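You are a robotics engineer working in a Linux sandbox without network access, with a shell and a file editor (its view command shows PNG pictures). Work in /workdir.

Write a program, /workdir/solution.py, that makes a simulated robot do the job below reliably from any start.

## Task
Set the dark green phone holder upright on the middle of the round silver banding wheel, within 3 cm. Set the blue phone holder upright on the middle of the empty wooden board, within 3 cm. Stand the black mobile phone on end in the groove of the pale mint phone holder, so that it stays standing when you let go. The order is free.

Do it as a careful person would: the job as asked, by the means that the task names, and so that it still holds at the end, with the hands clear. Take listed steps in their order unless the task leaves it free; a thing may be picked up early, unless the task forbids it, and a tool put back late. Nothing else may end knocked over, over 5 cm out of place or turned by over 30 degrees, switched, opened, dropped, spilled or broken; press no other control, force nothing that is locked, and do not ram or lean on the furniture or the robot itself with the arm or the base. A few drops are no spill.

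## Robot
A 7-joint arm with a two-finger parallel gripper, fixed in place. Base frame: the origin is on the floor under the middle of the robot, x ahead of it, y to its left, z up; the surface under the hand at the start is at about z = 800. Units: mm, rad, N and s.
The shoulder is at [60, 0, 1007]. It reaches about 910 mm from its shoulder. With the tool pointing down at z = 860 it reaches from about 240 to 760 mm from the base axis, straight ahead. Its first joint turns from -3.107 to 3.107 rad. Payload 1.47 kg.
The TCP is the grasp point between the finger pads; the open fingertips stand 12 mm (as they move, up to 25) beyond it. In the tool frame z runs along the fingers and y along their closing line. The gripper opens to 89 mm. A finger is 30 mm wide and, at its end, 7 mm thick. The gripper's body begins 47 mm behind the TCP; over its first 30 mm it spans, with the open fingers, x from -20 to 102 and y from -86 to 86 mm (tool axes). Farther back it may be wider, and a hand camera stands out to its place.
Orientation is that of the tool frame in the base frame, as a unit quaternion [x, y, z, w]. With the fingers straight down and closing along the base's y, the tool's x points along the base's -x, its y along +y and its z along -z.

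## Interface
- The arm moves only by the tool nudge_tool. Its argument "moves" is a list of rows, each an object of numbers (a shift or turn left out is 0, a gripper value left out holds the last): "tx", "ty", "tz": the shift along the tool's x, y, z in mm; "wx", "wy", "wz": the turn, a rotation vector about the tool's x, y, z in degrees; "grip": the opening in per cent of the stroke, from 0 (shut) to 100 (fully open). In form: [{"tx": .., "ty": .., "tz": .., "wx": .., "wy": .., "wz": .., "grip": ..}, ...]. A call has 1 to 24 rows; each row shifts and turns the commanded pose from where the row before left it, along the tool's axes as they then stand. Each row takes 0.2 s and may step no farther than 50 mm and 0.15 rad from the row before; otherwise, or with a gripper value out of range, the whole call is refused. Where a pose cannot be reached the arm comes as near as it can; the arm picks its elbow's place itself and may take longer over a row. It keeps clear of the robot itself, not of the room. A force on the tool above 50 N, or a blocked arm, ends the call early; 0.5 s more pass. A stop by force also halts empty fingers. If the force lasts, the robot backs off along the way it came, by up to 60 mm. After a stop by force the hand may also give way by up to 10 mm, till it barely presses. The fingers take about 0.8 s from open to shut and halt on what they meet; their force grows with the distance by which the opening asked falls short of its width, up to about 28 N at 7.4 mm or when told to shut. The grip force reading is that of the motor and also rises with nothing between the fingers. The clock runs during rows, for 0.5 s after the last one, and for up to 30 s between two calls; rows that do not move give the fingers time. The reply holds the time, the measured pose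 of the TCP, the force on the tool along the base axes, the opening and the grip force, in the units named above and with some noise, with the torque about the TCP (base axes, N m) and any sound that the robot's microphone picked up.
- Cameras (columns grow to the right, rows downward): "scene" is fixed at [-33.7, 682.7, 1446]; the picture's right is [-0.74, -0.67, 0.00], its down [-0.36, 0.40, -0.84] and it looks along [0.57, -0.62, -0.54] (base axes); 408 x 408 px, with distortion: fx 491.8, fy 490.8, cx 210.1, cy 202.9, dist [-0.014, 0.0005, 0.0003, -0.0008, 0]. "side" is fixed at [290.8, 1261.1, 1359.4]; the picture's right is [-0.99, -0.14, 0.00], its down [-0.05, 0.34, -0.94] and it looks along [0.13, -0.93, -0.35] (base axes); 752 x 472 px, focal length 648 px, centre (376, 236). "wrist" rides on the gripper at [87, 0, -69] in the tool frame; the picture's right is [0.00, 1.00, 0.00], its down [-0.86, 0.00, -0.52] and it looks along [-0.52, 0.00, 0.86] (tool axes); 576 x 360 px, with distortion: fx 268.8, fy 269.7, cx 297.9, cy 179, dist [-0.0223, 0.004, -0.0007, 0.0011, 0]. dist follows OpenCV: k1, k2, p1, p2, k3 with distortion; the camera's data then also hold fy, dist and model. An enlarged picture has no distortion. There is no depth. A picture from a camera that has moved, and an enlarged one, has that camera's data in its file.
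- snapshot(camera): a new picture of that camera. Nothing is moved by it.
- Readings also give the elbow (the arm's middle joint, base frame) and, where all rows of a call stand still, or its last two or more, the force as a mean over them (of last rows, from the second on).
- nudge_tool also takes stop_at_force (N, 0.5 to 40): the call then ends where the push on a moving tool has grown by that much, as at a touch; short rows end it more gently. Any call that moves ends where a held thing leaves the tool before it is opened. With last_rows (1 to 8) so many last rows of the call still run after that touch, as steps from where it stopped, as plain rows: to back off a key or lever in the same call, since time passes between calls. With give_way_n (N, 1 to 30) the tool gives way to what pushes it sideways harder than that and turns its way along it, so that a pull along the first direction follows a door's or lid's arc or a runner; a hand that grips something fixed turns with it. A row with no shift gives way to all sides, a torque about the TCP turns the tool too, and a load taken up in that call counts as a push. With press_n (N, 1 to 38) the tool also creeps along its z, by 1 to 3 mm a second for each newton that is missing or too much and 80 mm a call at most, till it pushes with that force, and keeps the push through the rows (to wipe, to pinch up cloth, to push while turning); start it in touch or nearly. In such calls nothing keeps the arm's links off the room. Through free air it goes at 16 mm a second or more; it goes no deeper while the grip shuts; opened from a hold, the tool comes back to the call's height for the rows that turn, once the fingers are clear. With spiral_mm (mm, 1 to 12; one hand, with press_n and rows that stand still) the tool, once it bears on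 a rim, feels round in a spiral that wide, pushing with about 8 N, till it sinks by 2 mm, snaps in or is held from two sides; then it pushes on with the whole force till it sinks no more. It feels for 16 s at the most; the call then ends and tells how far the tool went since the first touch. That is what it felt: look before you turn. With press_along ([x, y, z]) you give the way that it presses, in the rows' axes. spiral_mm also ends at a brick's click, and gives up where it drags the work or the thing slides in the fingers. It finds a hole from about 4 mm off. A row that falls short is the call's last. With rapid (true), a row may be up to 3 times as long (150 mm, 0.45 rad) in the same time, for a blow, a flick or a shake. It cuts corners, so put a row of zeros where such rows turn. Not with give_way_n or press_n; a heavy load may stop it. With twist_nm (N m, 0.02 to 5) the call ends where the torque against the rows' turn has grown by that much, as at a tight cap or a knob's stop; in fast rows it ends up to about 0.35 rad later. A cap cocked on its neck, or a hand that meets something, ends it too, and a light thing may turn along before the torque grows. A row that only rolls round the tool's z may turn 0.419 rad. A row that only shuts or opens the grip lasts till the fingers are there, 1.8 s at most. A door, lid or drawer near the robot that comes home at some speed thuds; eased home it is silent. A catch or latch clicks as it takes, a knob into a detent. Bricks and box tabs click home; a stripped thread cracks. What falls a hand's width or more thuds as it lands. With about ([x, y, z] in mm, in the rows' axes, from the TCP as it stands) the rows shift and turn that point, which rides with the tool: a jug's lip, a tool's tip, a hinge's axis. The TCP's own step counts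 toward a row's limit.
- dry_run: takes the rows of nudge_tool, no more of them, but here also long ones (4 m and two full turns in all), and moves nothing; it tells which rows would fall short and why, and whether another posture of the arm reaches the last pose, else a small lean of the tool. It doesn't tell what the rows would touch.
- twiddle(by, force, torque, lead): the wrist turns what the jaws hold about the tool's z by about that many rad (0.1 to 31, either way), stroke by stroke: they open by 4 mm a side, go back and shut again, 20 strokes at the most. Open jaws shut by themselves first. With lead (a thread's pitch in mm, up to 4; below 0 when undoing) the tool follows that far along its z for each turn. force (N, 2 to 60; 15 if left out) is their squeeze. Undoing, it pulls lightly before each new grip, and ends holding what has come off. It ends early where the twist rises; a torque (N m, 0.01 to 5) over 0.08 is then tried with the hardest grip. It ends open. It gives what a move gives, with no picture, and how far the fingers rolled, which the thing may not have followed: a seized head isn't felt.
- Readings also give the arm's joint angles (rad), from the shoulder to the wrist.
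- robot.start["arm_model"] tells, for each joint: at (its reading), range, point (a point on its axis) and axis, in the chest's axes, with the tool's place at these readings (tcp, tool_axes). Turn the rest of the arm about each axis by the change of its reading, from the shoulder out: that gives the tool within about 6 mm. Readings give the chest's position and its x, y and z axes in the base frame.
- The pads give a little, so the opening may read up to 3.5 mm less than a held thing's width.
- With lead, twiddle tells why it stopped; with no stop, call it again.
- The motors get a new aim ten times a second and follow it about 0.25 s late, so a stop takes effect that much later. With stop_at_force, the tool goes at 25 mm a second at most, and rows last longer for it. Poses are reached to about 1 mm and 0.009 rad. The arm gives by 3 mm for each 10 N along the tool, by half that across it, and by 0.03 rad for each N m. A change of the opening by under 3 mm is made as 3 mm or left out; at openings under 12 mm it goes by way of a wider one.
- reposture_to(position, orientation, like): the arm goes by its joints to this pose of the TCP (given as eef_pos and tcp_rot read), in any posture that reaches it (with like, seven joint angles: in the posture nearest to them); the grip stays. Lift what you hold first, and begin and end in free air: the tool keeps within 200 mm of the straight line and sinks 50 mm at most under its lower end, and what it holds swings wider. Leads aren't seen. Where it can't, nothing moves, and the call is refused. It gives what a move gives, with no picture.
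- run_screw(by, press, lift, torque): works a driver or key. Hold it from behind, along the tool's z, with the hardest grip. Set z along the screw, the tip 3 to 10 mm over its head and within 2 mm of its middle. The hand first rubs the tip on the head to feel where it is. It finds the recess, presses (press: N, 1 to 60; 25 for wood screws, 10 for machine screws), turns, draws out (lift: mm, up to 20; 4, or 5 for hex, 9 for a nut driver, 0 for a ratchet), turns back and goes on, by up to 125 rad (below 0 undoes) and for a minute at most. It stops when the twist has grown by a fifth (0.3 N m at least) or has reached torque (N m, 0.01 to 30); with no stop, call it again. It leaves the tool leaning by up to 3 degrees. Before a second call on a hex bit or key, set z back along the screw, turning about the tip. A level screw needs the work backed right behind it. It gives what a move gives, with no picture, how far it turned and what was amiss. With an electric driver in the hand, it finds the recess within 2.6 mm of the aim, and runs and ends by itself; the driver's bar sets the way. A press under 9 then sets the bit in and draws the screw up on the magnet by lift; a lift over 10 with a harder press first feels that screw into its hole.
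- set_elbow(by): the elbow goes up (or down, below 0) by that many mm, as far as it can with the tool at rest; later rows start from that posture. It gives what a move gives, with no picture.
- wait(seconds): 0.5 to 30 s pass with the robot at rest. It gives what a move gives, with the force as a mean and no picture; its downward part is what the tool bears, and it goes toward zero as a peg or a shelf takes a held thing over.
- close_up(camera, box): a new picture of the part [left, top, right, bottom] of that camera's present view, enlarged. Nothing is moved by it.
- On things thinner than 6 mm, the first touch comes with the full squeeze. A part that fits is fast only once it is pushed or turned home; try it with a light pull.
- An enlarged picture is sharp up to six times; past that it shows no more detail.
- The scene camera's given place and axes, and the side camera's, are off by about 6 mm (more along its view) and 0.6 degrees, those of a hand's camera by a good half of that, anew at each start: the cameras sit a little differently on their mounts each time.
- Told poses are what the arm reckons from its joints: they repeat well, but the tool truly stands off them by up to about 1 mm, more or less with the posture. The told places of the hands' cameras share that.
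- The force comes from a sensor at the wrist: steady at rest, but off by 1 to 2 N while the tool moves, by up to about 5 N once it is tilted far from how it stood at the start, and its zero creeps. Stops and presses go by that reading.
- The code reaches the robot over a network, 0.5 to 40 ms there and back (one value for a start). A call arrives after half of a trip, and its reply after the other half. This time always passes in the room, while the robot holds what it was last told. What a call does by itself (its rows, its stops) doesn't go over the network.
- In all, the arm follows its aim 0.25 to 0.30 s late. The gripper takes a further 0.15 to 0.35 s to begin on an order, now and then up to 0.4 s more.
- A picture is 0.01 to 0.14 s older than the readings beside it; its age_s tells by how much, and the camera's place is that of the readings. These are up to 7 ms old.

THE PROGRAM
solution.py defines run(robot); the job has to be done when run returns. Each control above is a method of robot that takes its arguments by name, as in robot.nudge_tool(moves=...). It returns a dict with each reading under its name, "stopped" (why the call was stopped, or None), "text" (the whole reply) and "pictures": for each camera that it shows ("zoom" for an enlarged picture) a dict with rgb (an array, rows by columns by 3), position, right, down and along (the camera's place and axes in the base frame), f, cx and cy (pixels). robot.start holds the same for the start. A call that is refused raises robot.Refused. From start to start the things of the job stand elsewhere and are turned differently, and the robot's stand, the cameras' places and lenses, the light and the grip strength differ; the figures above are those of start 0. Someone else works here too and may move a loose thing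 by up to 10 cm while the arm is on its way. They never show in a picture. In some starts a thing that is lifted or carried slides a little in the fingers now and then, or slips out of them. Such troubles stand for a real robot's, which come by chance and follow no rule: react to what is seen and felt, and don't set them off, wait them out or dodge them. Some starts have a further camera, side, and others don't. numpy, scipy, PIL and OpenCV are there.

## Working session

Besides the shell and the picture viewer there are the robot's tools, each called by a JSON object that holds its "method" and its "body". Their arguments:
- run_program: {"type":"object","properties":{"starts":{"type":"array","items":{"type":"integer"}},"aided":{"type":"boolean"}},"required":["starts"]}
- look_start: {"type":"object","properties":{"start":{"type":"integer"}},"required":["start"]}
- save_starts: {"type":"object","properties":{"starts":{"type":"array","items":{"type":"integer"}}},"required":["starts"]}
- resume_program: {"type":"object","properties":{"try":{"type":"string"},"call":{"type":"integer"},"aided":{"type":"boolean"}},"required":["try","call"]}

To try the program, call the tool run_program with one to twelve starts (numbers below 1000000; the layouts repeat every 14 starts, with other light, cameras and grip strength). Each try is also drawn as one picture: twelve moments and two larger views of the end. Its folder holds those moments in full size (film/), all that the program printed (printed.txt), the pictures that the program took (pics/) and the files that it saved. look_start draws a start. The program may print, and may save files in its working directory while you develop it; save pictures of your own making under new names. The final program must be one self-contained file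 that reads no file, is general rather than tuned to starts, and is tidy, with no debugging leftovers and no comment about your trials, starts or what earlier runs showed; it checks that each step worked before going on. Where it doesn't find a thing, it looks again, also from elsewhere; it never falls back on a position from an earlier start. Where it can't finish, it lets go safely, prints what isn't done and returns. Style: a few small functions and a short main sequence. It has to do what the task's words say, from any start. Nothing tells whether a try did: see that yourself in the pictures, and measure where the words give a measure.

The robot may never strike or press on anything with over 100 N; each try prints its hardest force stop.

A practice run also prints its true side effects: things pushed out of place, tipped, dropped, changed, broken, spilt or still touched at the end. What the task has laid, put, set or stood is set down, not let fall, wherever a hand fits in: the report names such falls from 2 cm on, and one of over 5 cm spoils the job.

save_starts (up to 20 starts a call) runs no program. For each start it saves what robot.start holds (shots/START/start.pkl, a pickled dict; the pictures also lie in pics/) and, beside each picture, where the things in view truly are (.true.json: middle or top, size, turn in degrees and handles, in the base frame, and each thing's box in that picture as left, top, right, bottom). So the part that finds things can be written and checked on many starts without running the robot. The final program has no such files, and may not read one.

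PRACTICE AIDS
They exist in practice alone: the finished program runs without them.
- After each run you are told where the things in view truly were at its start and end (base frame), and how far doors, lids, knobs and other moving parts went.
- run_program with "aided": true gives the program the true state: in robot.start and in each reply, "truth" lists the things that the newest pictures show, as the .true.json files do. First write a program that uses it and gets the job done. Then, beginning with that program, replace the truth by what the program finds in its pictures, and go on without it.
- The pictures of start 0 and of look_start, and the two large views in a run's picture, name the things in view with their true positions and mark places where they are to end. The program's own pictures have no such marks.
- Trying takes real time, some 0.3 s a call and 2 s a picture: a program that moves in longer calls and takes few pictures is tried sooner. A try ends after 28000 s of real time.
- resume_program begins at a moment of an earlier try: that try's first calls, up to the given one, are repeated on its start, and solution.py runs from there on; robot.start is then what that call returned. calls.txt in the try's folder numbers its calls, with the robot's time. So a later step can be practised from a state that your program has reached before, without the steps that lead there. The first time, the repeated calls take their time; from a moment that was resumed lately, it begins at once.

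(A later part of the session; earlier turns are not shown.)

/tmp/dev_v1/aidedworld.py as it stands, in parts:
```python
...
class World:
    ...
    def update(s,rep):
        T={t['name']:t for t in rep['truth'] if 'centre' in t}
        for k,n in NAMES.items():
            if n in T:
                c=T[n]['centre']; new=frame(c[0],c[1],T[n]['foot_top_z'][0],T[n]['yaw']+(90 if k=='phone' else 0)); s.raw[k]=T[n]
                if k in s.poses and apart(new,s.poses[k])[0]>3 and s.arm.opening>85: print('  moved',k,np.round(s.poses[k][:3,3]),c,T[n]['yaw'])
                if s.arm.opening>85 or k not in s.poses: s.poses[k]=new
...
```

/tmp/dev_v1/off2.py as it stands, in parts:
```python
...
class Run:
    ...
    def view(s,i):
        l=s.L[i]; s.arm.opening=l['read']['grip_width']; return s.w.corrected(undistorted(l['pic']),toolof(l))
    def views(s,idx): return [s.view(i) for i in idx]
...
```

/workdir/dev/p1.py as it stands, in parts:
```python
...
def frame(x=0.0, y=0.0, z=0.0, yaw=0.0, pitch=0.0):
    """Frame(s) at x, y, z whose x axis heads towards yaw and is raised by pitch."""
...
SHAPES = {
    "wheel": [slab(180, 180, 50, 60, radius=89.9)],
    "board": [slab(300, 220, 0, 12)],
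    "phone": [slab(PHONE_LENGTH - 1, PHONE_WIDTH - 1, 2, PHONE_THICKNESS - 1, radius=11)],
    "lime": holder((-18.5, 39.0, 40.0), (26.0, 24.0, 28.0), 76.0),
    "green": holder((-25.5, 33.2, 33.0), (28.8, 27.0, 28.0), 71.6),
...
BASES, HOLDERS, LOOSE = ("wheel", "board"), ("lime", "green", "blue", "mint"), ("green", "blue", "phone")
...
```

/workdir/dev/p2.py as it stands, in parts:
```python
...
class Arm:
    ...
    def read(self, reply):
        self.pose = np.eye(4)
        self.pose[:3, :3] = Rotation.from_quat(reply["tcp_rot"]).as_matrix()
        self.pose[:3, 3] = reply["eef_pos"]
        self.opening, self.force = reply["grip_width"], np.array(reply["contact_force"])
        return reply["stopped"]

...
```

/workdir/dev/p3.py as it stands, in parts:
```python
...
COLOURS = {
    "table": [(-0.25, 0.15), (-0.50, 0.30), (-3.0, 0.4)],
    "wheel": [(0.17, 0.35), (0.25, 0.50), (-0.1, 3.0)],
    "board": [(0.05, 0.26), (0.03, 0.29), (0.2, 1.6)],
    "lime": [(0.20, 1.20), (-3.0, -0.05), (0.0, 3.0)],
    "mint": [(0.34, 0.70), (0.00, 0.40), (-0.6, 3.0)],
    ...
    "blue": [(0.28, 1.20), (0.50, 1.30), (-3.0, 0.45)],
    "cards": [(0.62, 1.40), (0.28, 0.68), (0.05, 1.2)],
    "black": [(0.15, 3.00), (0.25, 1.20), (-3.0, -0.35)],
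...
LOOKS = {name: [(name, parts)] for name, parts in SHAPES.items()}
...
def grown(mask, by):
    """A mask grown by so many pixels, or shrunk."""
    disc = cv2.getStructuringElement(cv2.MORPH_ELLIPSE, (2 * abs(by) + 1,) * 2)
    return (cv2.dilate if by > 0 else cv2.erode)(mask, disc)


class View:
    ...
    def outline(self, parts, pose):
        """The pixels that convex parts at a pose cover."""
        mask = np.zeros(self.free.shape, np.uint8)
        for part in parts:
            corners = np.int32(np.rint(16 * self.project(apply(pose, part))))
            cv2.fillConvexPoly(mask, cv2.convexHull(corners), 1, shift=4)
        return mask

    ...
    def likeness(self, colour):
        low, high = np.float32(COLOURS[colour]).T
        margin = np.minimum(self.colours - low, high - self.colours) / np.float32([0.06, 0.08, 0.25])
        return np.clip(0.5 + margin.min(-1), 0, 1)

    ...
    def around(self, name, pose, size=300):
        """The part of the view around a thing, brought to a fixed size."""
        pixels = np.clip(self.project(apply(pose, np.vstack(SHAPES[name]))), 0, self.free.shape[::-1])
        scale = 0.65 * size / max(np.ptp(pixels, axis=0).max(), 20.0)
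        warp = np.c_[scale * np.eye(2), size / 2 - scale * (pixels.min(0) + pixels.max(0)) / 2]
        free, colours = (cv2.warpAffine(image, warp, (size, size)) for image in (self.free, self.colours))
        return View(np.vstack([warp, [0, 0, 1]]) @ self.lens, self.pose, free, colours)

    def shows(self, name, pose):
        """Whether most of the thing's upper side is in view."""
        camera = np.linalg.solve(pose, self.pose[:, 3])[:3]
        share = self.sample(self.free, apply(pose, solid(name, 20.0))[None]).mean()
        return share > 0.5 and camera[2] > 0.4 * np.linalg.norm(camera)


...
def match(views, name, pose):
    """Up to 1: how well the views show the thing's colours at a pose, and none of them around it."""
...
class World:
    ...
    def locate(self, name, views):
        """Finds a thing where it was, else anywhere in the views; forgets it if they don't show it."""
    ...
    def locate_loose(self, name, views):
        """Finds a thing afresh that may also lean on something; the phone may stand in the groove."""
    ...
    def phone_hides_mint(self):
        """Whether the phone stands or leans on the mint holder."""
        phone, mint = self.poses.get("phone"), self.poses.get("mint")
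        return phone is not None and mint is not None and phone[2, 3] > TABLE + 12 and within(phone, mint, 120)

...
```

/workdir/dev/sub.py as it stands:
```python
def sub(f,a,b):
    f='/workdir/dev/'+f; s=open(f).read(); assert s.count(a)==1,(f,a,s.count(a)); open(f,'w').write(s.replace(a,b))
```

```bash
cd /workdir; cat dev/p5.py; cat dev/off2.py; cat dev/mk.sh; cat dev/harness.py
```

```text
# ---------------------------------------------------------------- handling

class Load:
    """A thing in the fingers: how it sits there, and the way that it has come."""

    def __init__(self, arm, world, name, grip):
        self.arm, self.world, self.name, self.grip = arm, world, name, grip
        self.seat, self.trail = grip.tool, [world.poses.pop(name)]

    def pose(self):
        return self.arm.pose @ np.linalg.inv(self.seat)

    def check(self):
        """Sees how the thing sits now, as it may slide; returns the view past it."""
        view = self.world.view()
        views = [view.around(self.name, self.pose())]
        pose = fit(views, self.name, [self.pose()], [0, 2, 4], self.arm.pose)
        if abs(self.arm.opening - self.grip.width) > 8 or match(views, self.name, pose) < GOOD_MATCH:
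            raise Setback(f"the {TITLES[self.name]} has slipped")
        self.seat = np.linalg.solve(pose, self.arm.pose)
        return view.without(SHAPES[self.name], pose)

    def lift(self, poses):
        self.arm.move(*poses @ self.seat, step=9.0)
        self.trail.append(poses[-1])
        self.check()
        if not within(self.seat, self.grip.tool, 2 + top_of(self.name) / 3, 15):
            raise Setback(f"the {TITLES[self.name]} has slid in the fingers")

    def carry(self, poses):
        """Takes the thing through the poses, with a check after each stretch."""
        corners, stretch = np.vstack(SHAPES[self.name]), []
        for count, pose in enumerate(poses, 1):
            stretch.append(pose)
            if count == len(poses) or np.abs(apply(pose, corners) - apply(self.trail[-1], corners)).max() > 110:
                self.arm.move(*np.array(self.trail[-1:] + stretch) @ self.seat, step=25.0)
                self.trail, stretch = self.trail + stretch, []
                self.check()

    def aim(self, base):
        """Looks past the thing at what it is to go on; returns the small correction for its goal."""
        last = self.world.pose(base)
        views = [self.check().around(base, last)]
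        pose = fit(views, base, [last])
        if match(views, base, pose) < GOOD_MATCH / 2 or not within(pose, last, 20, 20):
            raise Setback(f"the {TITLES[base]} is no longer where it was")
        self.world.poses[base] = pose
        return pose @ np.linalg.inv(last)

    def lower(self, pose):
        """Sets the thing down on a pose by feel."""
        height = max(self.pose()[2, 3] - pose[2, 3], 12)
        self.arm.settle(raised(pose, height) @ self.seat)
        touched = self.arm.feel_down(height - 10, step=3.0, force=5.0) or self.arm.feel_down(20)
        self.check()
        if not touched or abs(self.pose()[2, 3] - pose[2, 3]) > 8 or not within(self.pose(), pose, angle=15):
            raise Setback(f"the {TITLES[self.name]} has not come to rest where it should")

    def put_back(self):
        origin = self.trail[0]
        self.carry(self.trail[-2:0:-1])
        self.lower(origin)


def approach(arm, world, name, base, grips, goals):
    """Goes to just above a thing, with a look at it from two heights, and returns the plan for it."""
    for _ in range(6):
        plan = make_plan(arm.model, world, name, grips, goals(world, name, base))
        arm.travel(hover(world.pose(name) @ plan.grip.tool), plan.posture)
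        if world.stays_put(name):
            arm.grip(plan.grip.opening)
            arm.move(world.pose(name) @ raised(plan.grip.tool, top_of(name) + 8), step=20.0)
            if world.stays_put(name):
                return plan
    raise Setback(f"the {TITLES[name]} is never where it was last seen")


def take(arm, world, name, grip):
    """Goes down around a thing by feel and shuts the fingers on it."""
    tool, unloaded = world.pose(name) @ grip.tool, arm.force[2]
    arm.settle(world.pose(name) @ raised(grip.tool, top_of(name) + 8))
    stopped = arm.run_rows(rows_through(arm.pose, [tool], 5.0), stop_at_force=5.0)
    if not stopped:
        arm.settle(tool)
    if stopped or arm.force[2] > unloaded + 4:
        world.note_touch()
        raise Setback(f"a finger has met something beside the {TITLES[name]}")
    arm.grip(0)
    if abs(arm.opening - grip.width) > 5:
        world.note_touch()
        raise Setback(f"the fingers have shut to {arm.opening:.0f} mm on the {TITLES[name]}")


def bring(arm, world, name, base, grips, goals):
    """Picks a thing up and lowers it on its base, or else on the table; if that goes wrong, takes it back."""
    plan = approach(arm, world, name, base, grips, goals)
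    take(arm, world, name, plan.grip)
    path = carry_path(world.pose(name), plan.goal, plan.lift)
    load = Load(arm, world, name, plan.grip)
    try:
        load.lift(path[:2])
        load.carry(path[2:28 if plan.goal.place[4] else 22])
        load.lower(load.aim(base) @ path[-1] if base else path[-1])
    except Setback:
        arm.rest()
        if arm.holds():
            load.put_back()
        raise
    return load


def let_go(arm):
    """Lowers what the fingers may still hold till it is borne, frees it and lifts the open hand clear."""
    arm.rest()
    if arm.holds():
        arm.feel_down(150, step=1.5)
        arm.grip(arm.opening + 13)
    arm.rise()
    arm.grip(OPEN)


# ---------------------------------------------------------------- the job

def set_holder(arm, world, name, base):
    load = bring(arm, world, name, base, holder_grips(name), holder_goals)
    arm.grip(load.grip.opening)


def stand_phone(arm, world, name, base):
    """Lowers the phone into the groove nearly upright, leans it back on the big roll and lets go.

    If it lies too awkwardly for that, it is laid aside for the next try.
    """
    try:
        bring(arm, world, name, base, phone_grips(), phone_goals)
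    except NoWay:
        bring(arm, world, name, None, spare_grips(), spare_goals)
        raise
    hinge = world.pose(base) @ frame(GROOVE_X, 0, GROOVE_FLOOR + 10)
    leaning = hinge @ frame(pitch=np.linspace(0, RELEASE_LEAN - INSERT_LEAN, 9)) @ np.linalg.inv(hinge)
    arm.move(*leaning @ raised(arm.pose, 2), step=3.0)
    if arm.force[2] < 0:
        arm.feel_down(6)
    arm.grip(OPEN)
    arm.move(arm.pose @ frame(z=-60), step=10.0)


def is_done(world, name, base):
    if name not in world.poses or base not in world.poses:
        return False
    if name == "phone":
        return any(within(world.poses[name], rest, 20, 15) for rest in world.resting_poses(name))
    offset = world.poses[name][:3, 3] - world.poses[base][:3, 3]
    return np.hypot(*offset[:2]) < 18 and abs(offset[2] - top_of(base)) < 3


def priority(world, name, base):
    """The phone comes last; of the holders, first the one that has not to be carried over other things."""
    if name == "phone" or name not in world.poses or base not in world.poses:
        return 0
    way = np.linspace(world.poses[name][:3, 3], world.poses[base][:3, 3])
    return min(60, 1 + world.obstacles(but={name, base}).query(way)[0].min())


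STEPS = [(set_holder, "green", "wheel"), (set_holder, "blue", "board"), (stand_phone, "phone", "mint")]
MOST_TRIES = 9


def run(robot):
    arm = Arm(robot)
    world = World(arm)
    undone, tries = STEPS, dict.fromkeys(STEPS, 0)
    for _ in range(len(STEPS) * MOST_TRIES + 1):
        try:
            let_go(arm)
            world.survey()
            undone = [step for step in STEPS if not is_done(world, *step[1:])]
            step = min(undone, key=lambda step: (tries[step] // 3, -priority(world, *step[1:])), default=None)
            if step is None or tries[step] == MOST_TRIES:
                break
            tries[step] += 1
            step[0](arm, world, *step[1:])
        except (Setback, robot.Refused) as reason:
            print(f"Setback: {reason}")
    else:
        let_go(arm)
    for _, name, base in undone:
        print(f"Not done: the {TITLES[name]} is not on the {TITLES[base]}.")
    if not undone:
        print("Done: both holders are in place and the phone stands in the groove.")
import sys,pickle,glob,time; sys.path.insert(0,'/workdir')
from util import *
import numpy as np
np.set_printoptions(suppress=True,precision=2,linewidth=190)
g={}
for p in ('p1','p2','p3','p4','p5'): exec(compile(open(f'/workdir/dev/{p}.py').read(),p,'exec'),g)
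globals().update({k:v for k,v in g.items() if not k.startswith('__')})
class FakeRobot:
    def __init__(s,start): s.start=start
def toolof(l):
    T=np.eye(4); T[:3,:3]=Rotation.from_quat(l['read']['tcp_rot']).as_matrix(); T[:3,3]=l['read']['eef_pos']; return T
class Run:
    def __init__(s,run,n0=6):
        s.d=pickle.load(open(f'/workdir/runs/{run}/log.pkl','rb')); s.L=s.d['log']
        s.arm=Arm(FakeRobot(s.d['start'])); s.w=World(s.arm)
        s.w.calibrate([(undistorted(l['pic']),toolof(l)) for l in s.L[:n0]])
    def view(s,i):
        l=s.L[i]; s.arm.opening=l['read']['grip_width']; return s.w.corrected(undistorted(l['pic']),toolof(l))
    def views(s,idx): return [s.view(i) for i in idx]
def P(p): return None if p is None else [*np.round(p[:3,3],1).tolist(),round(float(yaw_of(p)),1),round(float(np.degrees(np.arcsin(np.clip(p[2,0],-1,1)))),1)]
cd /workdir; cat dev/p1.py dev/p2.py dev/p3.py dev/p4.py dev/p5.py $1 > solution.py; python3 -m py_compile solution.py && wc -l solution.py


import pickle as _pickle, traceback as _tb, time as _time
_EV=[]
class _Spy:
    def __init__(s,robot): s._r=robot; s.start=robot.start; s.Refused=robot.Refused; s.log=[]; s.calls=[]; s.last=robot.start; s.n=0
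    def __getattr__(s,name):
        f=getattr(s._r,name)
        def call(**kw):
            s.n+=1
            try: rep=f(**kw)
            except s._r.Refused as e:
                print('  refused',s.n,name,e); raise
            if 'eef_pos' in rep: s.last=rep
            if rep.get('stopped') and 'stop_at_force' not in kw: print('  stopped',s.n,rep['stopped'][:60])
            s.calls.append(dict(n=s.n,name=name,kw=kw,rep={k:v for k,v in rep.items() if k!='pictures'}))
            if name in('snapshot','close_up'):
                p=dict(list(rep['pictures'].values())[0])
                s.log.append(dict(n=s.n,kw=kw,pic=p,truth=rep.get('truth'),read={k:s.last[k] for k in('eef_pos','tcp_rot','grip_width','clock')}))
            return rep
        return call
_run=run; _spy=None
def _ev(*a): _EV.append((_spy.n,round(_spy.last['clock'],1))+a)
def _p(P): return None if P is None else [*np.round(P[:3,3],1).tolist(),round(float(yaw_of(P)),1),round(float(np.degrees(np.arcsin(np.clip(P[2,0],-1,1)))),1)]
_match=match; _M=[0]
def match(*a):
    _M[0]=round(float(_match(*a)),2); _M.append(_M[0]); return _M[0]
_locate=World.locate
def _l(s,name,views):
    r=_locate(s,name,views); _ev('locate',name,len(views),_p(s.poses.get(name)),_M[0]); return r
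World.locate=_l
_lsp=World.locate_loose
def _l2(s,name,views):
    k=len(_M); _lsp(s,name,views); p=s.poses.get(name); _ev('locate',name,len(views),_p(p),'LEANS' if p is not None and p[2,2]<0.99999 else '',*_M[k:])
World.locate_loose=_l2
def apart(a,b):
    step=np.linalg.inv(a)@b
    return np.linalg.norm(step[:3,3]),np.degrees(Rotation.from_matrix(step[:3,:3]).magnitude())
_mp=make_plan
def make_plan(model,world,name,grips,goals):
    t=_time.process_time(); p=_mp(model,world,name,grips,goals); T=p.grip.tool
    _ev('plan',name,'at',np.round(T[:3,3]).tolist(),'head',round(yaw_of(T)),'tilt',round(np.degrees(np.arcsin(T[2,0]))),'turn',round(p.goal.turn),'lift',p.lift,'cpu',round(_time.process_time()-t,1)); return p
_ck=Load.check
def _c(s):
    try: return _ck(s)
    finally:
        d=np.linalg.solve(s.seat,s.grip.tool)
        _ev('check',s.name,_p(s.pose()),'slide',np.round(d[[0,2],3],1).tolist(),round(apart(s.seat,s.grip.tool)[1],1),_M[0],s.arm.opening,_spy.last['finger_force'],'Fz',s.arm.force[2].item())
Load.check=_c
_cf=Load.aim
def _c2(s,base):
    was=_p(s.world.poses.get(base))
    try: return _cf(s,base)
    finally: _ev('confirm',base,was,_p(s.world.poses.get(base)),_M[0])
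Load.aim=_c2
_init=Setback.__init__
def _i(s,m): _init(s,m); _ev('SETBACK',m)
Setback.__init__=_i
def run(robot):
    global _spy
    _spy=spy=_Spy(robot)
    try: _run(spy)
    finally:
        _pickle.dump(dict(start=robot.start,log=spy.log,calls=spy.calls),open('log.pkl','wb'))
        open('events.txt','w').write('\n'.join(' '.join(map(str,e)) for e in _EV)+'\n')
```

```bash
cd /workdir; grep -E "locate (wheel|phone)" runs/021_start277/events.txt; echo; grep -E "locate (wheel|phone)" runs/021_start273/events.txt; echo; grep -E "check phone" runs/021_start273/events.txt runs/021_start277/events.txt; cat util.py; cat dev/show.py
```

```text
23 24.2 locate wheel 7 [691.6, -169.0, 800.0, 0.0, 0.0] 0.7
23 24.2 locate phone 7 [746.6, 112.8, 800.0, -103.3, 0.0]  0.61 0.61
90 122.4 locate wheel 8 [691.2, -169.5, 800.0, 0.0, 0.0] 0.46
90 122.4 locate phone 8 [746.2, 112.6, 800.0, -103.4, 0.0]  0.58 0.58 0.0 -0.0
153 221.8 locate wheel 8 [691.1, -168.8, 800.0, 0.0, 0.0] 0.46
153 221.8 locate phone 8 [746.4, 112.6, 800.0, -103.5, 0.0]  0.59 0.59 0.0 -0.0
157 243.1 locate phone 1 [744.0, 113.7, 800.0, -103.1, 0.0] 0.48
161 246.7 locate phone 1 [744.5, 113.9, 800.0, -103.3, 0.0] 0.48
227 331.2 locate wheel 8 [691.1, -169.2, 800.0, 0.0, 0.0] 0.47
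227 331.2 locate phone 8 [480.7, 383.7, 875.9, 89.6, 67.1] LEANS 0.2 0.4 0.63 0.54

23 24.3 locate wheel 7 [640.4, -170.5, 800.0, 0.0, 0.0] 0.68
23 24.3 locate phone 7 [592.1, 293.7, 800.0, 135.4, 0.0]  0.61 0.61
80 109.7 locate wheel 8 [640.4, -170.6, 800.0, 0.0, 0.0] 0.48
80 109.7 locate phone 8 [592.2, 293.2, 800.0, 135.6, 0.0]  0.63 0.63 0.0 -0.0
147 210.1 locate wheel 8 [640.5, -171.0, 800.0, 0.0, 0.0] 0.47
147 210.1 locate phone 8 [592.1, 293.3, 800.0, 135.6, 0.0]  0.61 0.61 0.0 -0.0
151 233.3 locate phone 1 [591.5, 293.0, 800.0, 135.6, 0.0] 0.51
155 236.8 locate phone 1 [591.7, 292.4, 800.0, 135.6, 0.0] 0.49
215 311.0 locate wheel 8 [640.6, -170.9, 800.0, 0.0, 0.0] 0.47
215 311.0 locate phone 8 [431.5, 381.6, 873.7, 90.8, 66.0] LEANS 0.17 0.66 0.65 0.52

runs/021_start273/events.txt:164 246.6 check phone [592.8, 291.7, 865.5, 135.4, 0.3] slide [-0.2, 0.7] 0.3 0.49 76.8 28.1 Fz -2.0
runs/021_start273/events.txt:167 250.7 check phone [510.5, 359.7, 863.8, 113.2, -0.2] slide [-0.2, 0.0] 0.3 0.5 76.8 28.3 Fz -2.1
runs/021_start273/events.txt:170 254.8 check phone [431.6, 426.7, 860.7, 89.7, -0.0] slide [-0.7, 0.1] 0.4 0.5 76.8 27.8 Fz -2.2
runs/021_start273/events.txt:173 259.2 check phone [430.8, 397.3, 928.8, 89.7, 56.7] slide [1.0, -1.2] 0.1 0.49 76.8 27.5 Fz -2.3
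runs/021_start273/events.txt:176 263.3 check phone [430.4, 361.7, 942.1, 92.2, 86.5] slide [0.6, -0.9] 0.2 0.5 76.8 27.8 Fz -2.1
runs/021_start273/events.txt:178 264.6 check phone [430.4, 362.0, 942.4, 92.4, 86.7] slide [0.8, -0.6] 0.5 0.5 76.8 27.3 Fz -2.2
runs/021_start273/events.txt:184 275.4 check phone [430.2, 359.4, 882.5, 91.4, 85.3] slide [1.2, -1.0] 0.2 0.49 76.8 27.6 Fz 0.4
runs/021_start277/events.txt:170 256.7 check phone [744.9, 113.5, 865.2, -103.3, -0.2] slide [0.4, -0.2] 0.3 0.46 76.8 27.7 Fz -2.0
runs/021_start277/events.txt:173 260.8 check phone [678.1, 192.3, 864.5, -54.9, 0.7] slide [-0.3, -0.2] 0.3 0.48 76.8 28.5 Fz -1.8
runs/021_start277/events.txt:176 264.4 check phone [626.7, 256.1, 864.4, -16.0, -0.1] slide [0.6, -0.3] 0.4 0.47 76.8 27.5 Fz -1.8
runs/021_start277/events.txt:179 268.3 check phone [573.6, 318.0, 861.3, 22.1, 0.2] slide [0.8, 0.1] 0.4 0.47 76.8 27.4 Fz -1.7
runs/021_start277/events.txt:182 272.0 check phone [521.0, 382.0, 862.5, 61.1, 0.3] slide [1.6, -0.5] 0.5 0.5 76.8 28.4 Fz -1.9
runs/021_start277/events.txt:185 277.7 check phone [480.8, 399.0, 927.1, 89.9, 56.6] slide [2.0, -0.1] 0.1 0.48 76.8 27.9 Fz -1.9
runs/021_start277/events.txt:188 281.0 check phone [481.3, 363.9, 942.0, 93.7, 86.5] slide [0.8, 0.4] 0.6 0.49 76.8 27.9 Fz -1.9
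runs/021_start277/events.txt:190 282.3 check phone [481.3, 363.9, 941.9, 93.5, 86.3] slide [0.9, 0.4] 0.4 0.46 76.8 27.9 Fz -1.8
runs/021_start277/events.txt:196 292.7 check phone [480.6, 361.3, 881.5, 90.3, 85.3] slide [1.4, 0.2] 0.1 0.47 76.8 27.8 Fz 0.4
import pickle, json, numpy as np, cv2
def load(s):
    d=pickle.load(open(f'/workdir/shots/{s}/start.pkl','rb'))
    t={}
    for c in d['pictures']:
        for th in json.load(open(f'/workdir/shots/{s}/pics/000_{c}.true.json'))['things']:
            t.setdefault(th['name']+('/top' if 'top' in th else ''),th)
    return d,t
def montage(ims,path,cols=3,size=560,labels=None):
    out=[]
    for i,im in enumerate(ims):
        s=size/max(im.shape[:2]); im=cv2.resize(im,None,fx=s,fy=s,interpolation=cv2.INTER_AREA if s<1 else cv2.INTER_CUBIC)
        if im.ndim==2: im=np.dstack([im]*3)
        im=np.ascontiguousarray(im[:,:,::-1])
        if labels: cv2.putText(im,str(labels[i]),(5,18),0,0.6,(0,255,255),2)
        out.append(im)
    H=max(o.shape[0] for o in out); W=max(o.shape[1] for o in out)
    out=[np.pad(o,((0,H-o.shape[0]),(0,W-o.shape[1]),(0,0))) for o in out]
    while len(out)%cols: out.append(np.zeros_like(out[0]))
    cv2.imwrite(path,np.vstack([np.hstack(out[i:i+cols]) for i in range(0,len(out),cols)]))
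import sys,pickle; sys.path.insert(0,'/workdir')
from util import *
d=pickle.load(open(f'runs/{sys.argv[1]}/log.pkl','rb'))
L=d['log']; idx=[int(a) for a in sys.argv[2:]]
montage([L[i]['pic']['rgb'] for i in idx],'/tmp/m.png',cols=3,size=576,labels=[f"{i}:{L[i]['n']}" for i in idx])
print(len(L))
```

```bash
cd /workdir; cat > /tmp/col2.py <<'EOF'
import sys; sys.path.insert(0,'/workdir/dev')
from off2 import *
import re,ast
for run in sys.argv[1:]:
    R=Run(run,7)
    ev=open(f'/workdir/runs/{run}/events.txt').read().splitlines()
    idx={l['n']:i for i,l in enumerate(R.L)}
    out=[]
    for e in ev:
        m=re.match(r'(\d+) \S+ (locate phone 1|check phone) (\[.*?\])',e)
        if not m: continue
        n=int(m.group(1)); p=ast.literal_eval(m.group(3))
        if n not in idx or abs(p[4])>5: continue
        v=R.view(idx[n]); pose=frame(*p); v=v.around('phone',pose)
        whole=v.outline(SHAPES['phone'],pose); ring=(grown(whole,24)-grown(whole,4))*v.free>0
        row=[]
        for colour,parts in LOOKS['phone']:
            ins=v.outline(parts,pose)*v.free>0
            lk=v.likeness(colour)
            row.append(f"{colour} in {lk[ins].mean():.2f} out {lk[ring].mean():.2f} p10/50/90 {np.percentile(v.colours[ins],[10,50,90],axis=0).T.round(2).tolist()}")
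        out.append((n,row))
    print(run,'table',R.w.table_colour)
    for n,row in out[:1]+out[2:3]:
        print(' ',n); [print('    ',r) for r in row]
EOF
python3 /tmp/col2.py 021_start277 021_start273 021_start235 021_start24 021_start261 2>&1 | cut -c1-200
```

```text
021_start277 table [-0.22 -0.33  4.65]
  157
     cards in 0.48 out 0.00 p10/50/90 [[0.6, 0.62, 0.8], [0.32, 0.33, 0.38], [-0.06, 0.48, 0.56]]
     black in 0.83 out 0.00 p10/50/90 [[0.21, 0.42, 1.12], [0.31, 0.56, 0.79], [-2.44, -1.47, -0.07]]
  170
     cards in 0.46 out 0.00 p10/50/90 [[0.61, 0.63, 0.88], [0.31, 0.32, 0.4], [-0.27, 0.4, 0.45]]
     black in 0.80 out 0.00 p10/50/90 [[0.18, 0.36, 0.93], [0.26, 0.55, 0.81], [-2.58, -1.91, -0.39]]
021_start273 table [-0.2  -0.37  4.52]
  151
     cards in 0.51 out 0.00 p10/50/90 [[0.61, 0.63, 0.87], [0.31, 0.32, 0.37], [-0.12, 0.41, 0.5]]
     black in 0.84 out 0.00 p10/50/90 [[0.22, 0.41, 1.06], [0.34, 0.52, 0.73], [-2.44, -1.77, -0.22]]
  164
     cards in 0.51 out 0.00 p10/50/90 [[0.61, 0.63, 0.83], [0.31, 0.32, 0.37], [-0.17, 0.41, 0.48]]
     black in 0.86 out 0.00 p10/50/90 [[0.2, 0.35, 0.79], [0.31, 0.52, 0.73], [-2.48, -1.94, -0.36]]
021_start235 table [-0.28 -0.41  4.49]
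  158
     cards in 0.85 out 0.00 p10/50/90 [[0.73, 0.76, 0.93], [0.47, 0.48, 0.56], [-0.03, 0.51, 0.58]]
     black in 0.84 out 0.00 p10/50/90 [[0.3, 0.55, 1.24], [0.49, 0.77, 1.01], [-2.34, -1.64, 0.09]]
  168
     cards in 0.82 out 0.00 p10/50/90 [[0.74, 0.76, 1.08], [0.47, 0.48, 0.62], [-0.28, 0.52, 0.58]]
     black in 0.87 out 0.00 p10/50/90 [[0.22, 0.45, 0.89], [0.41, 0.73, 1.01], [-2.48, -2.1, -0.24]]
021_start24 table [-0.27 -0.42  4.41]
  150
     cards in 0.85 out 0.00 p10/50/90 [[0.69, 0.72, 0.95], [0.44, 0.45, 0.52], [-0.09, 0.56, 0.63]]
     black in 0.85 out 0.00 p10/50/90 [[0.3, 0.51, 1.21], [0.46, 0.7, 0.95], [-2.26, -1.63, 0.12]]
  161
     cards in 0.82 out 0.00 p10/50/90 [[0.69, 0.72, 1.03], [0.44, 0.44, 0.54], [-0.12, 0.6, 0.67]]
     black in 0.85 out 0.00 p10/50/90 [[0.2, 0.39, 0.88], [0.3, 0.64, 0.93], [-2.37, -1.85, -0.39]]
021_start261 table [-0.3  -0.48  4.34]
  158
     cards in 0.79 out 0.00 p10/50/90 [[0.73, 0.76, 1.12], [0.48, 0.5, 0.6], [-0.29, 0.5, 0.57]]
     black in 0.85 out 0.00 p10/50/90 [[0.34, 0.58, 1.24], [0.51, 0.8, 1.04], [-2.1, -1.58, -0.09]]
  169
     cards in 0.80 out 0.00 p10/50/90 [[0.72, 0.75, 1.13], [0.48, 0.5, 0.62], [-0.26, 0.6, 0.65]]
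     black in 0.87 out 0.01 p10/50/90 [[0.21, 0.41, 0.8], [0.37, 0.66, 0.99], [-2.36, -1.99, -0.46]]
```

```bash
cd /workdir; cat > /tmp/col3.py <<'EOF'
import sys; sys.path.insert(0,'/workdir/dev')
from off2 import *
import re,ast,os
from multiprocessing import Pool
def one(run):
    try:
        ev=open(f'/workdir/runs/{run}/events.txt').read().splitlines()
        poses={}; n0=None
        for e in ev:
            m=re.match(r'(\d+) \S+ locate (\w+) (\d+) (\[.*?\])',e)
            if not m: continue
            if n0 is None: n0=m.group(1); k=int(m.group(3))
            if m.group(1)!=n0: break
            poses[m.group(2)]=frame(*ast.literal_eval(m.group(4)))
        R=Run(run,k); V=R.views(range(k)); out={}
        for name,pose in poses.items():
            for colour,parts in LOOKS[name]:
                px=[]
                for v in V:
                    if v.shows(name,pose):
                        v=v.around(name,pose); px.append(v.colours[grown(v.outline(parts,pose),-4)*v.free>0])
                out[colour]=np.percentile(np.vstack(px),[15,50,85],axis=0).T
        return run,R.w.table_colour,out
    except Exception as e: return None
runs={}
for d in sorted(os.listdir('/workdir/runs')):
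    if os.path.exists(f'/workdir/runs/{d}/events.txt') and 'start' in d and int(d[:3])>=8: runs[d.split('start')[1]]=d
with Pool(4) as p: res=[r for r in p.map(one,list(runs.values())) if r]
pickle.dump(res,open('/tmp/col3.pkl','wb'))
res=[r for r in res if 'cards' in r[2] and 'mint' in r[2]]
res.sort(key=lambda r:r[2]['cards'][0,1])
for run,t,o in res:
    print(f"{run:14s}",t,' '.join(f"{c[:5]} {o[c][0,1]:.2f},{o[c][1,1]:.2f},{o[c][2,1]:.2f}" for c in ('cards','mint','wheel','board','green','blue') if c in o))
EOF
nproc; python3 /tmp/col3.py 2>&1 | cut -c1-200; ls shots | wc -l
```

```text
2
021_start277   [-0.22 -0.33  4.65] cards 0.63,0.33,0.41 mint 0.43,0.21,0.62 wheel 0.21,0.27,0.70 board 0.11,0.12,0.64 green 0.48,0.16,-0.20 blue 0.53,0.65,-0.27
021_start273   [-0.2  -0.37  4.52] cards 0.64,0.32,0.34 mint 0.45,0.23,0.68 wheel 0.21,0.26,0.77 board 0.12,0.14,0.67 green 0.50,0.13,-0.21 blue 0.54,0.67,-0.23
017_start274   [-0.28 -0.38  4.71] cards 0.66,0.35,0.33 mint 0.44,0.24,0.67 wheel 0.26,0.34,0.84 board 0.19,0.16,0.77 green 0.50,0.13,-0.08 blue 0.53,0.68,-0.23
016_start13    [-0.24 -0.44  4.21] cards 0.68,0.35,0.62 mint 0.49,0.27,0.67 wheel 0.25,0.36,0.85 board 0.15,0.19,0.79 green 0.53,0.21,-0.08 blue 0.59,0.74,-0.17
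017_start25    [-0.26 -0.37  4.42] cards 0.68,0.36,0.42 mint 0.46,0.23,0.69 wheel 0.24,0.29,0.85 board 0.12,0.13,0.69 green 0.52,0.18,-0.22 blue 0.56,0.70,-0.23
021_start264   [-0.29 -0.39  4.49] cards 0.68,0.39,0.52 mint 0.46,0.25,0.71 wheel 0.25,0.32,0.78 board 0.14,0.17,0.79 green 0.49,0.17,-0.13 blue 0.50,0.67,-0.21
019_start7     [-0.32 -0.42  4.5 ] cards 0.68,0.40,0.53 mint 0.45,0.25,0.67 wheel 0.24,0.32,0.85 board 0.13,0.15,0.63 green 0.46,0.17,-0.03 blue 0.52,0.67,-0.12
018_start4     [-0.29 -0.43  4.29] cards 0.70,0.35,0.44 mint 0.48,0.24,0.62 wheel 0.24,0.33,0.89 board 0.14,0.17,0.70 green 0.62,0.11,-0.29 blue 0.54,0.70,-0.30
020_start12    [-0.23 -0.35  4.38] cards 0.70,0.39,0.52 mint 0.46,0.23,0.72 wheel 0.23,0.30,0.78 board 0.13,0.15,0.73 green 0.52,0.16,-0.12 blue 0.53,0.68,-0.23
017_start243   [-0.27 -0.4   4.48] cards 0.71,0.41,0.40 mint 0.47,0.23,0.56 wheel 0.24,0.33,0.89 board 0.13,0.15,0.69 green 0.53,0.16,-0.13 blue 0.51,0.67,-0.27
010_start0     [-0.28 -0.42  4.47] cards 0.71,0.43,0.48 mint 0.46,0.25,0.69 wheel 0.23,0.32,0.82 board 0.13,0.17,0.66 green 0.49,0.19,-0.11 blue 0.54,0.69,-0.28
008_start23    [-0.3  -0.48  4.61] cards 0.72,0.48,0.55 mint 0.46,0.28,0.72 wheel 0.23,0.34,0.74 board 0.15,0.19,0.74 green 0.50,0.15,-0.17 blue 0.52,0.70,-0.33
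017_start245   [-0.31 -0.39  4.25] cards 0.72,0.40,0.43 mint 0.48,0.24,0.70 wheel 0.25,0.31,0.86 board 0.14,0.15,0.71 green 0.52,0.17,-0.13 blue 0.55,0.70,-0.17
008_start22    [-0.25 -0.46  4.32] cards 0.72,0.46,0.61 mint 0.48,0.28,0.77 wheel 0.26,0.36,0.82 board 0.15,0.20,0.75 green 0.58,0.16,-0.11 blue 0.59,0.75,-0.22
020_start26    [-0.3  -0.41  4.35] cards 0.72,0.43,0.46 mint 0.46,0.25,0.66 wheel 0.23,0.32,0.85 board 0.14,0.17,0.79 green 0.50,0.16,-0.18 blue 0.51,0.69,-0.28
021_start244   [-0.29 -0.42  4.46] cards 0.72,0.45,0.51 mint 0.45,0.25,0.70 wheel 0.23,0.33,0.88 board 0.13,0.17,0.73 green 0.49,0.15,-0.15 blue 0.50,0.67,-0.30
021_start24    [-0.27 -0.42  4.41] cards 0.73,0.45,0.50 mint 0.47,0.25,0.66 wheel 0.24,0.33,0.89 board 0.14,0.17,0.78 green 0.53,0.16,-0.19 blue 0.54,0.69,-0.22
019_start5     [-0.22 -0.38  4.35] cards 0.74,0.44,0.45 mint 0.48,0.24,0.54 wheel 0.23,0.33,0.82 board 0.14,0.16,0.70 green 0.51,0.16,-0.19 blue 0.52,0.69,-0.23
017_start216   [-0.31 -0.45  4.46] cards 0.75,0.48,0.43 mint 0.46,0.26,0.71 wheel 0.26,0.36,0.91 board 0.14,0.18,0.64 green 0.49,0.16,-0.15 blue 0.51,0.69,-0.29
008_start17    [-0.27 -0.47  4.44] cards 0.75,0.51,0.57 mint 0.47,0.28,0.69 wheel 0.23,0.36,0.80 board 0.13,0.19,0.70 green 0.53,0.16,-0.19 blue 0.50,0.71,-0.18
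008_start14    [-0.37 -0.52  4.45] cards 0.75,0.46,0.42 mint 0.46,0.28,0.73 wheel 0.22,0.33,0.75 board 0.14,0.19,0.71 green 0.51,0.18,-0.13 blue 0.53,0.71,-0.26
008_start21    [-0.29 -0.46  4.32] cards 0.76,0.49,0.55 mint 0.47,0.28,0.68 wheel 0.24,0.35,0.88 board 0.14,0.19,0.78 green 0.48,0.20,-0.08 blue 0.55,0.72,-0.15
008_start16    [-0.3  -0.55  4.38] cards 0.76,0.52,0.54 mint 0.48,0.30,0.71 wheel 0.24,0.39,0.75 board 0.15,0.22,0.77 green 0.55,0.15,-0.23 blue 0.52,0.73,-0.14
011_start19    [-0.27 -0.5   4.33] cards 0.76,0.48,0.47 mint 0.49,0.27,0.58 wheel 0.23,0.36,0.88 board 0.14,0.19,0.73 green 0.51,0.17,-0.18 blue 0.53,0.73,-0.18
021_start261   [-0.3  -0.48  4.34] cards 0.76,0.50,0.48 mint 0.47,0.28,0.64 wheel 0.25,0.36,0.90 board 0.15,0.19,0.72 green 0.51,0.17,-0.17 blue 0.55,0.73,-0.35
019_start9     [-0.25 -0.46  4.37] cards 0.77,0.51,0.49 mint 0.46,0.27,0.72 wheel 0.21,0.34,0.85 board 0.13,0.19,0.73 green 0.49,0.15,-0.15 blue 0.54,0.70,-0.27
019_start8     [-0.31 -0.47  4.3 ] cards 0.77,0.52,0.58 mint 0.47,0.28,0.68 wheel 0.24,0.36,0.88 board 0.15,0.20,0.76 green 0.50,0.17,-0.09 blue 0.56,0.74,-0.31
008_start20    [-0.31 -0.46  4.34] cards 0.77,0.50,0.46 mint 0.48,0.27,0.69 wheel 0.23,0.35,0.80 board 0.15,0.20,0.78 green 0.50,0.18,-0.18 blue 0.53,0.72,-0.48
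019_start1     [-0.29 -0.49  4.28] cards 0.77,0.51,0.45 mint 0.47,0.28,0.72 wheel 0.22,0.35,0.84 board 0.13,0.18,0.68 green 0.51,0.16,-0.15 blue 0.54,0.72,-0.23
018_start18    [-0.33 -0.46  4.27] cards 0.77,0.50,0.47 mint 0.49,0.25,0.58 wheel 0.23,0.35,0.87 board 0.14,0.18,0.73 green 0.59,0.12,-0.24 blue 0.51,0.71,-0.26
008_start15    [-0.41 -0.52  4.34] cards 0.77,0.49,0.54 mint 0.48,0.29,0.72 wheel 0.25,0.35,0.85 board 0.15,0.19,0.71 green 0.52,0.18,-0.15 blue 0.54,0.72,-0.19
021_start235   [-0.28 -0.41  4.49] cards 0.77,0.49,0.44 mint 0.46,0.25,0.67 wheel 0.21,0.31,0.81 board 0.12,0.15,0.70 green 0.50,0.18,-0.22 blue 0.55,0.71,-0.26
016_start2     [-0.06 -0.36  4.52] cards 0.78,0.51,0.46 mint 0.45,0.26,0.70 wheel 0.22,0.35,0.85 board 0.13,0.18,0.68 green 0.53,0.14,-0.20 blue 0.51,0.68,-0.12
017_start222   [-0.35 -0.51  4.38] cards 0.78,0.54,0.44 mint 0.46,0.28,0.65 wheel 0.23,0.35,0.88 board 0.14,0.20,0.78 green 0.52,0.14,-0.20 blue 0.52,0.72,-0.29
017_start227   [-0.43 -0.52  4.25] cards 0.78,0.52,0.54 mint 0.48,0.28,0.68 wheel 0.25,0.37,0.90 board 0.14,0.19,0.61 green 0.51,0.17,-0.06 blue 0.47,0.69,-0.24
017_start248   [-0.31 -0.57  4.34] cards 0.78,0.57,0.63 mint 0.48,0.31,0.64 wheel 0.23,0.40,0.81 board 0.14,0.23,0.80 green 0.53,0.18,-0.20 blue 0.54,0.74,-0.21
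020_start10    [-0.3  -0.5   4.31] cards 0.79,0.50,0.46 mint 0.48,0.28,0.64 wheel 0.23,0.35,0.94 board 0.14,0.20,0.79 green 0.53,0.17,-0.18 blue 0.55,0.73,-0.26
017_start251   [-0.32 -0.5   4.17] cards 0.80,0.54,0.63 mint 0.50,0.30,0.63 wheel 0.26,0.40,0.85 board 0.16,0.22,0.77 green 0.50,0.25,-0.04 blue 0.54,0.76,-0.16
021_start238   [-0.33 -0.51  4.36] cards 0.80,0.55,0.42 mint 0.48,0.29,0.67 wheel 0.24,0.38,0.87 board 0.15,0.21,0.77 green 0.52,0.21,-0.13 blue 0.55,0.74,-0.30
010_start3     [-0.3  -0.46  4.26] cards 0.81,0.50,0.41 mint 0.48,0.27,0.68 wheel 0.23,0.34,0.95 board 0.14,0.18,0.72 green 0.52,0.16,-0.14 blue 0.51,0.71,-0.28
017_start231   [-0.36 -0.57  4.2 ] cards 0.82,0.59,0.56 mint 0.49,0.32,0.76 wheel 0.26,0.42,0.84 board 0.15,0.23,0.72 green 0.48,0.23,-0.07 blue 0.55,0.77,-0.13
019_start6     [-0.28 -0.5   4.16] cards 0.83,0.56,0.48 mint 0.48,0.29,0.73 wheel 0.24,0.38,0.96 board 0.15,0.22,0.76 green 0.53,0.18,-0.17 blue 0.56,0.74,-0.35
017_start257   [-0.3  -0.55  4.26] cards 0.88,0.61,0.41 mint 0.49,0.31,0.59 wheel 0.23,0.40,0.92 board 0.15,0.23,0.74 green 0.52,0.18,-0.20 blue 0.54,0.77,-0.23
100
```

```bash
cd /workdir; cat > /tmp/col4.py <<'EOF'
import sys; sys.path.insert(0,'/workdir/dev')
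from off2 import *
import off2,re,ast,os
from multiprocessing import Pool
NEW=dict(cards=[(0.55, 1.40), (0.22, 0.72), (0.02, 1.2)], wheel=[(0.14, 0.35), (0.20, 0.52), (-0.1, 3.0)])
OLD={k:COLOURS[k] for k in NEW}
def surveys(run,R):
    ev=open(f'/workdir/runs/{run}/events.txt').read().splitlines()
    idx={l['n']:i for i,l in enumerate(R.L)}; out=[]
    for e in ev:
        m=re.match(r'(\d+) \S+ locate wheel (\d+) ',e)
        if m and int(m.group(2))>1:
            i=idx[int(m.group(1))]; out.append(list(range(i-int(m.group(2))+1,i+1)))
    return out
def one(run):
    R=Run(run,7); S=surveys(run,R); lines=[]
    rec={}
    for tag,C in (('old',OLD),('new',NEW)):
        COLOURS.update(C); R.w.poses={}
        for k,s in enumerate((S[0],S[-1])):
            V=R.views(s)
            if k: R.w.poses={n:p for n,p in R.w.poses.items() if n not in LOOSE}
            for name in SHAPES:
                if name in LOOSE:
                    if name=='phone': R.w.locate_loose(name,V)
                elif not(name=='mint' and R.w.phone_hides_mint()): R.w.locate(name,V)
                if name in('wheel','phone'):
                    p=R.w.poses.get(name)
                    rec[tag,k,name]=(p,None if p is None else match([v.around(name,p) for v in V if v.shows(name,p)],name,p))
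    t=f'{run:14s}'
    for k in (0,1):
        for name in('wheel','phone'):
            (a,sa),(b,sb)=rec['old',k,name],rec['new',k,name]
            t+=f" | {name} {sa or 0:.2f}>{sb or 0:.2f} d{np.linalg.norm(a[:3,3]-b[:3,3]) if a is not None and b is not None else -1:.1f}"
    return t
with Pool(2) as p:
    for t in p.imap(one,sys.argv[1:]): print(t,flush=True)
EOF
time python3 /tmp/col4.py 021_start277 021_start273 017_start274 016_start13 017_start25 021_start264 017_start257 017_start231 017_start251 017_start248 021_start238 021_start261 2>&1 | cut -c1-200
```

```text
021_start277   | wheel 0.71>0.93 d0.1 | phone 0.61>0.79 d0.3 | wheel 0.47>0.63 d0.2 | phone 0.63>0.70 d0.2
021_start273   | wheel 0.68>0.93 d0.5 | phone 0.61>0.86 d0.1 | wheel 0.47>0.65 d0.2 | phone 0.65>0.73 d0.8
017_start274   | wheel 0.87>0.95 d0.1 | phone 0.74>0.82 d0.3 | wheel 0.61>0.68 d0.2 | phone 0.74>0.74 d0.5
016_start13    | wheel 0.97>0.97 d0.4 | phone 0.84>0.83 d0.2 | wheel 0.97>0.96 d0.3 | phone 0.78>0.78 d0.9
017_start25    | wheel 0.85>0.94 d0.5 | phone 0.81>0.81 d0.0 | wheel 0.57>0.65 d0.0 | phone 0.72>0.72 d0.3
021_start264   | wheel 0.95>0.96 d0.1 | phone 0.88>0.88 d0.1 | wheel 0.67>0.68 d0.2 | phone 0.77>0.77 d0.2
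017_start257   | wheel 0.93>0.95 d0.0 | phone 0.85>0.85 d0.0 | wheel 0.69>0.71 d0.0 | phone 0.74>0.74 d0.9
017_start231   | wheel 0.93>0.95 d0.1 | phone 0.84>0.84 d0.0 | wheel 0.65>0.66 d0.1 | phone 0.73>0.74 d0.4
017_start251   | wheel 0.97>0.97 d0.1 | phone 0.76>0.76 d0.0 | wheel 0.72>0.71 d0.3 | phone 0.71>0.71 d1.2
017_start248   | wheel 0.96>0.96 d0.2 | phone 0.81>0.81 d0.1 | wheel 0.69>0.69 d0.2 | phone 0.77>0.77 d0.4
021_start238   | wheel 0.91>0.93 d0.0 | phone 0.86>0.86 d0.1 | wheel 0.64>0.65 d0.1 | phone 0.75>0.76 d0.5
021_start261   | wheel 0.96>0.95 d0.4 | phone 0.86>0.86 d0.0 | wheel 0.67>0.67 d0.3 | phone 0.78>0.78 d0.6
real	2m25.325s
user	4m41.152s
sys	0m1.311s
```

View /workdir/start0/pics/000_side.png

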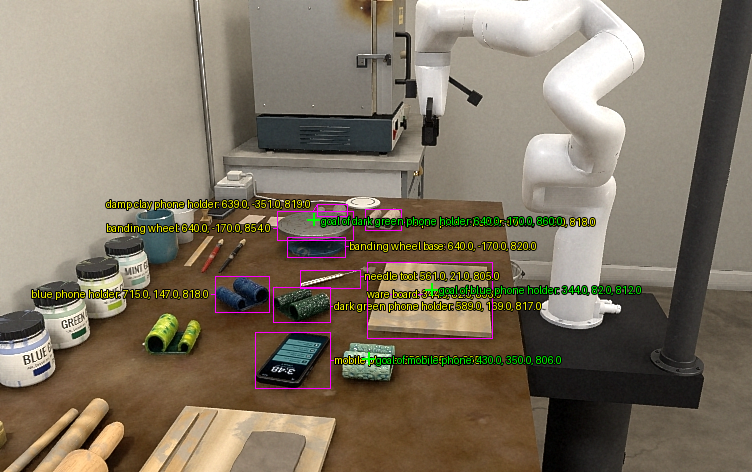

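```bash
cd /workdir/dev; python3 - <<'EOF'
from sub import sub
sub('p3.py','"wheel": [(0.17, 0.35), (0.25, 0.50), (-0.1, 3.0)]','"wheel": [(0.14, 0.35), (0.20, 0.52), (-0.1, 3.0)]')
sub('p3.py','"cards": [(0.62, 1.40), (0.28, 0.68), (0.05, 1.2)]','"cards": [(0.55, 1.40), (0.22, 0.72), (0.02, 1.2)]')
EOF
cd /workdir; sh dev/mk.sh; grep -n '"wheel": \[(0\|"cards": \[' solution.py; tail -25 solution.py; grep -n "open(\|pickle\|truth" solution.py; md5sum solution.py
```

```text
1025 solution.py
344:    "wheel": [(0.14, 0.35), (0.20, 0.52), (-0.1, 3.0)],
350:    "cards": [(0.55, 1.40), (0.22, 0.72), (0.02, 1.2)],
MOST_TRIES = 9


def run(robot):
    arm = Arm(robot)
    world = World(arm)
    undone, tries = STEPS, dict.fromkeys(STEPS, 0)
    for _ in range(len(STEPS) * MOST_TRIES + 1):
        try:
            let_go(arm)
            world.survey()
            undone = [step for step in STEPS if not is_done(world, *step[1:])]
            step = min(undone, key=lambda step: (tries[step] // 3, -priority(world, *step[1:])), default=None)
            if step is None or tries[step] == MOST_TRIES:
                break
            tries[step] += 1
            step[0](arm, world, *step[1:])
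        except (Setback, robot.Refused) as reason:
            print(f"Setback: {reason}")
    else:
        let_go(arm)
    for _, name, base in undone:
        print(f"Not done: the {TITLES[name]} is not on the {TITLES[base]}.")
    if not undone:
        print("Done: both holders are in place and the phone stands in the groove.")
fb2561a8fd406ed0d4da1bd8e7f61c39  solution.py
```

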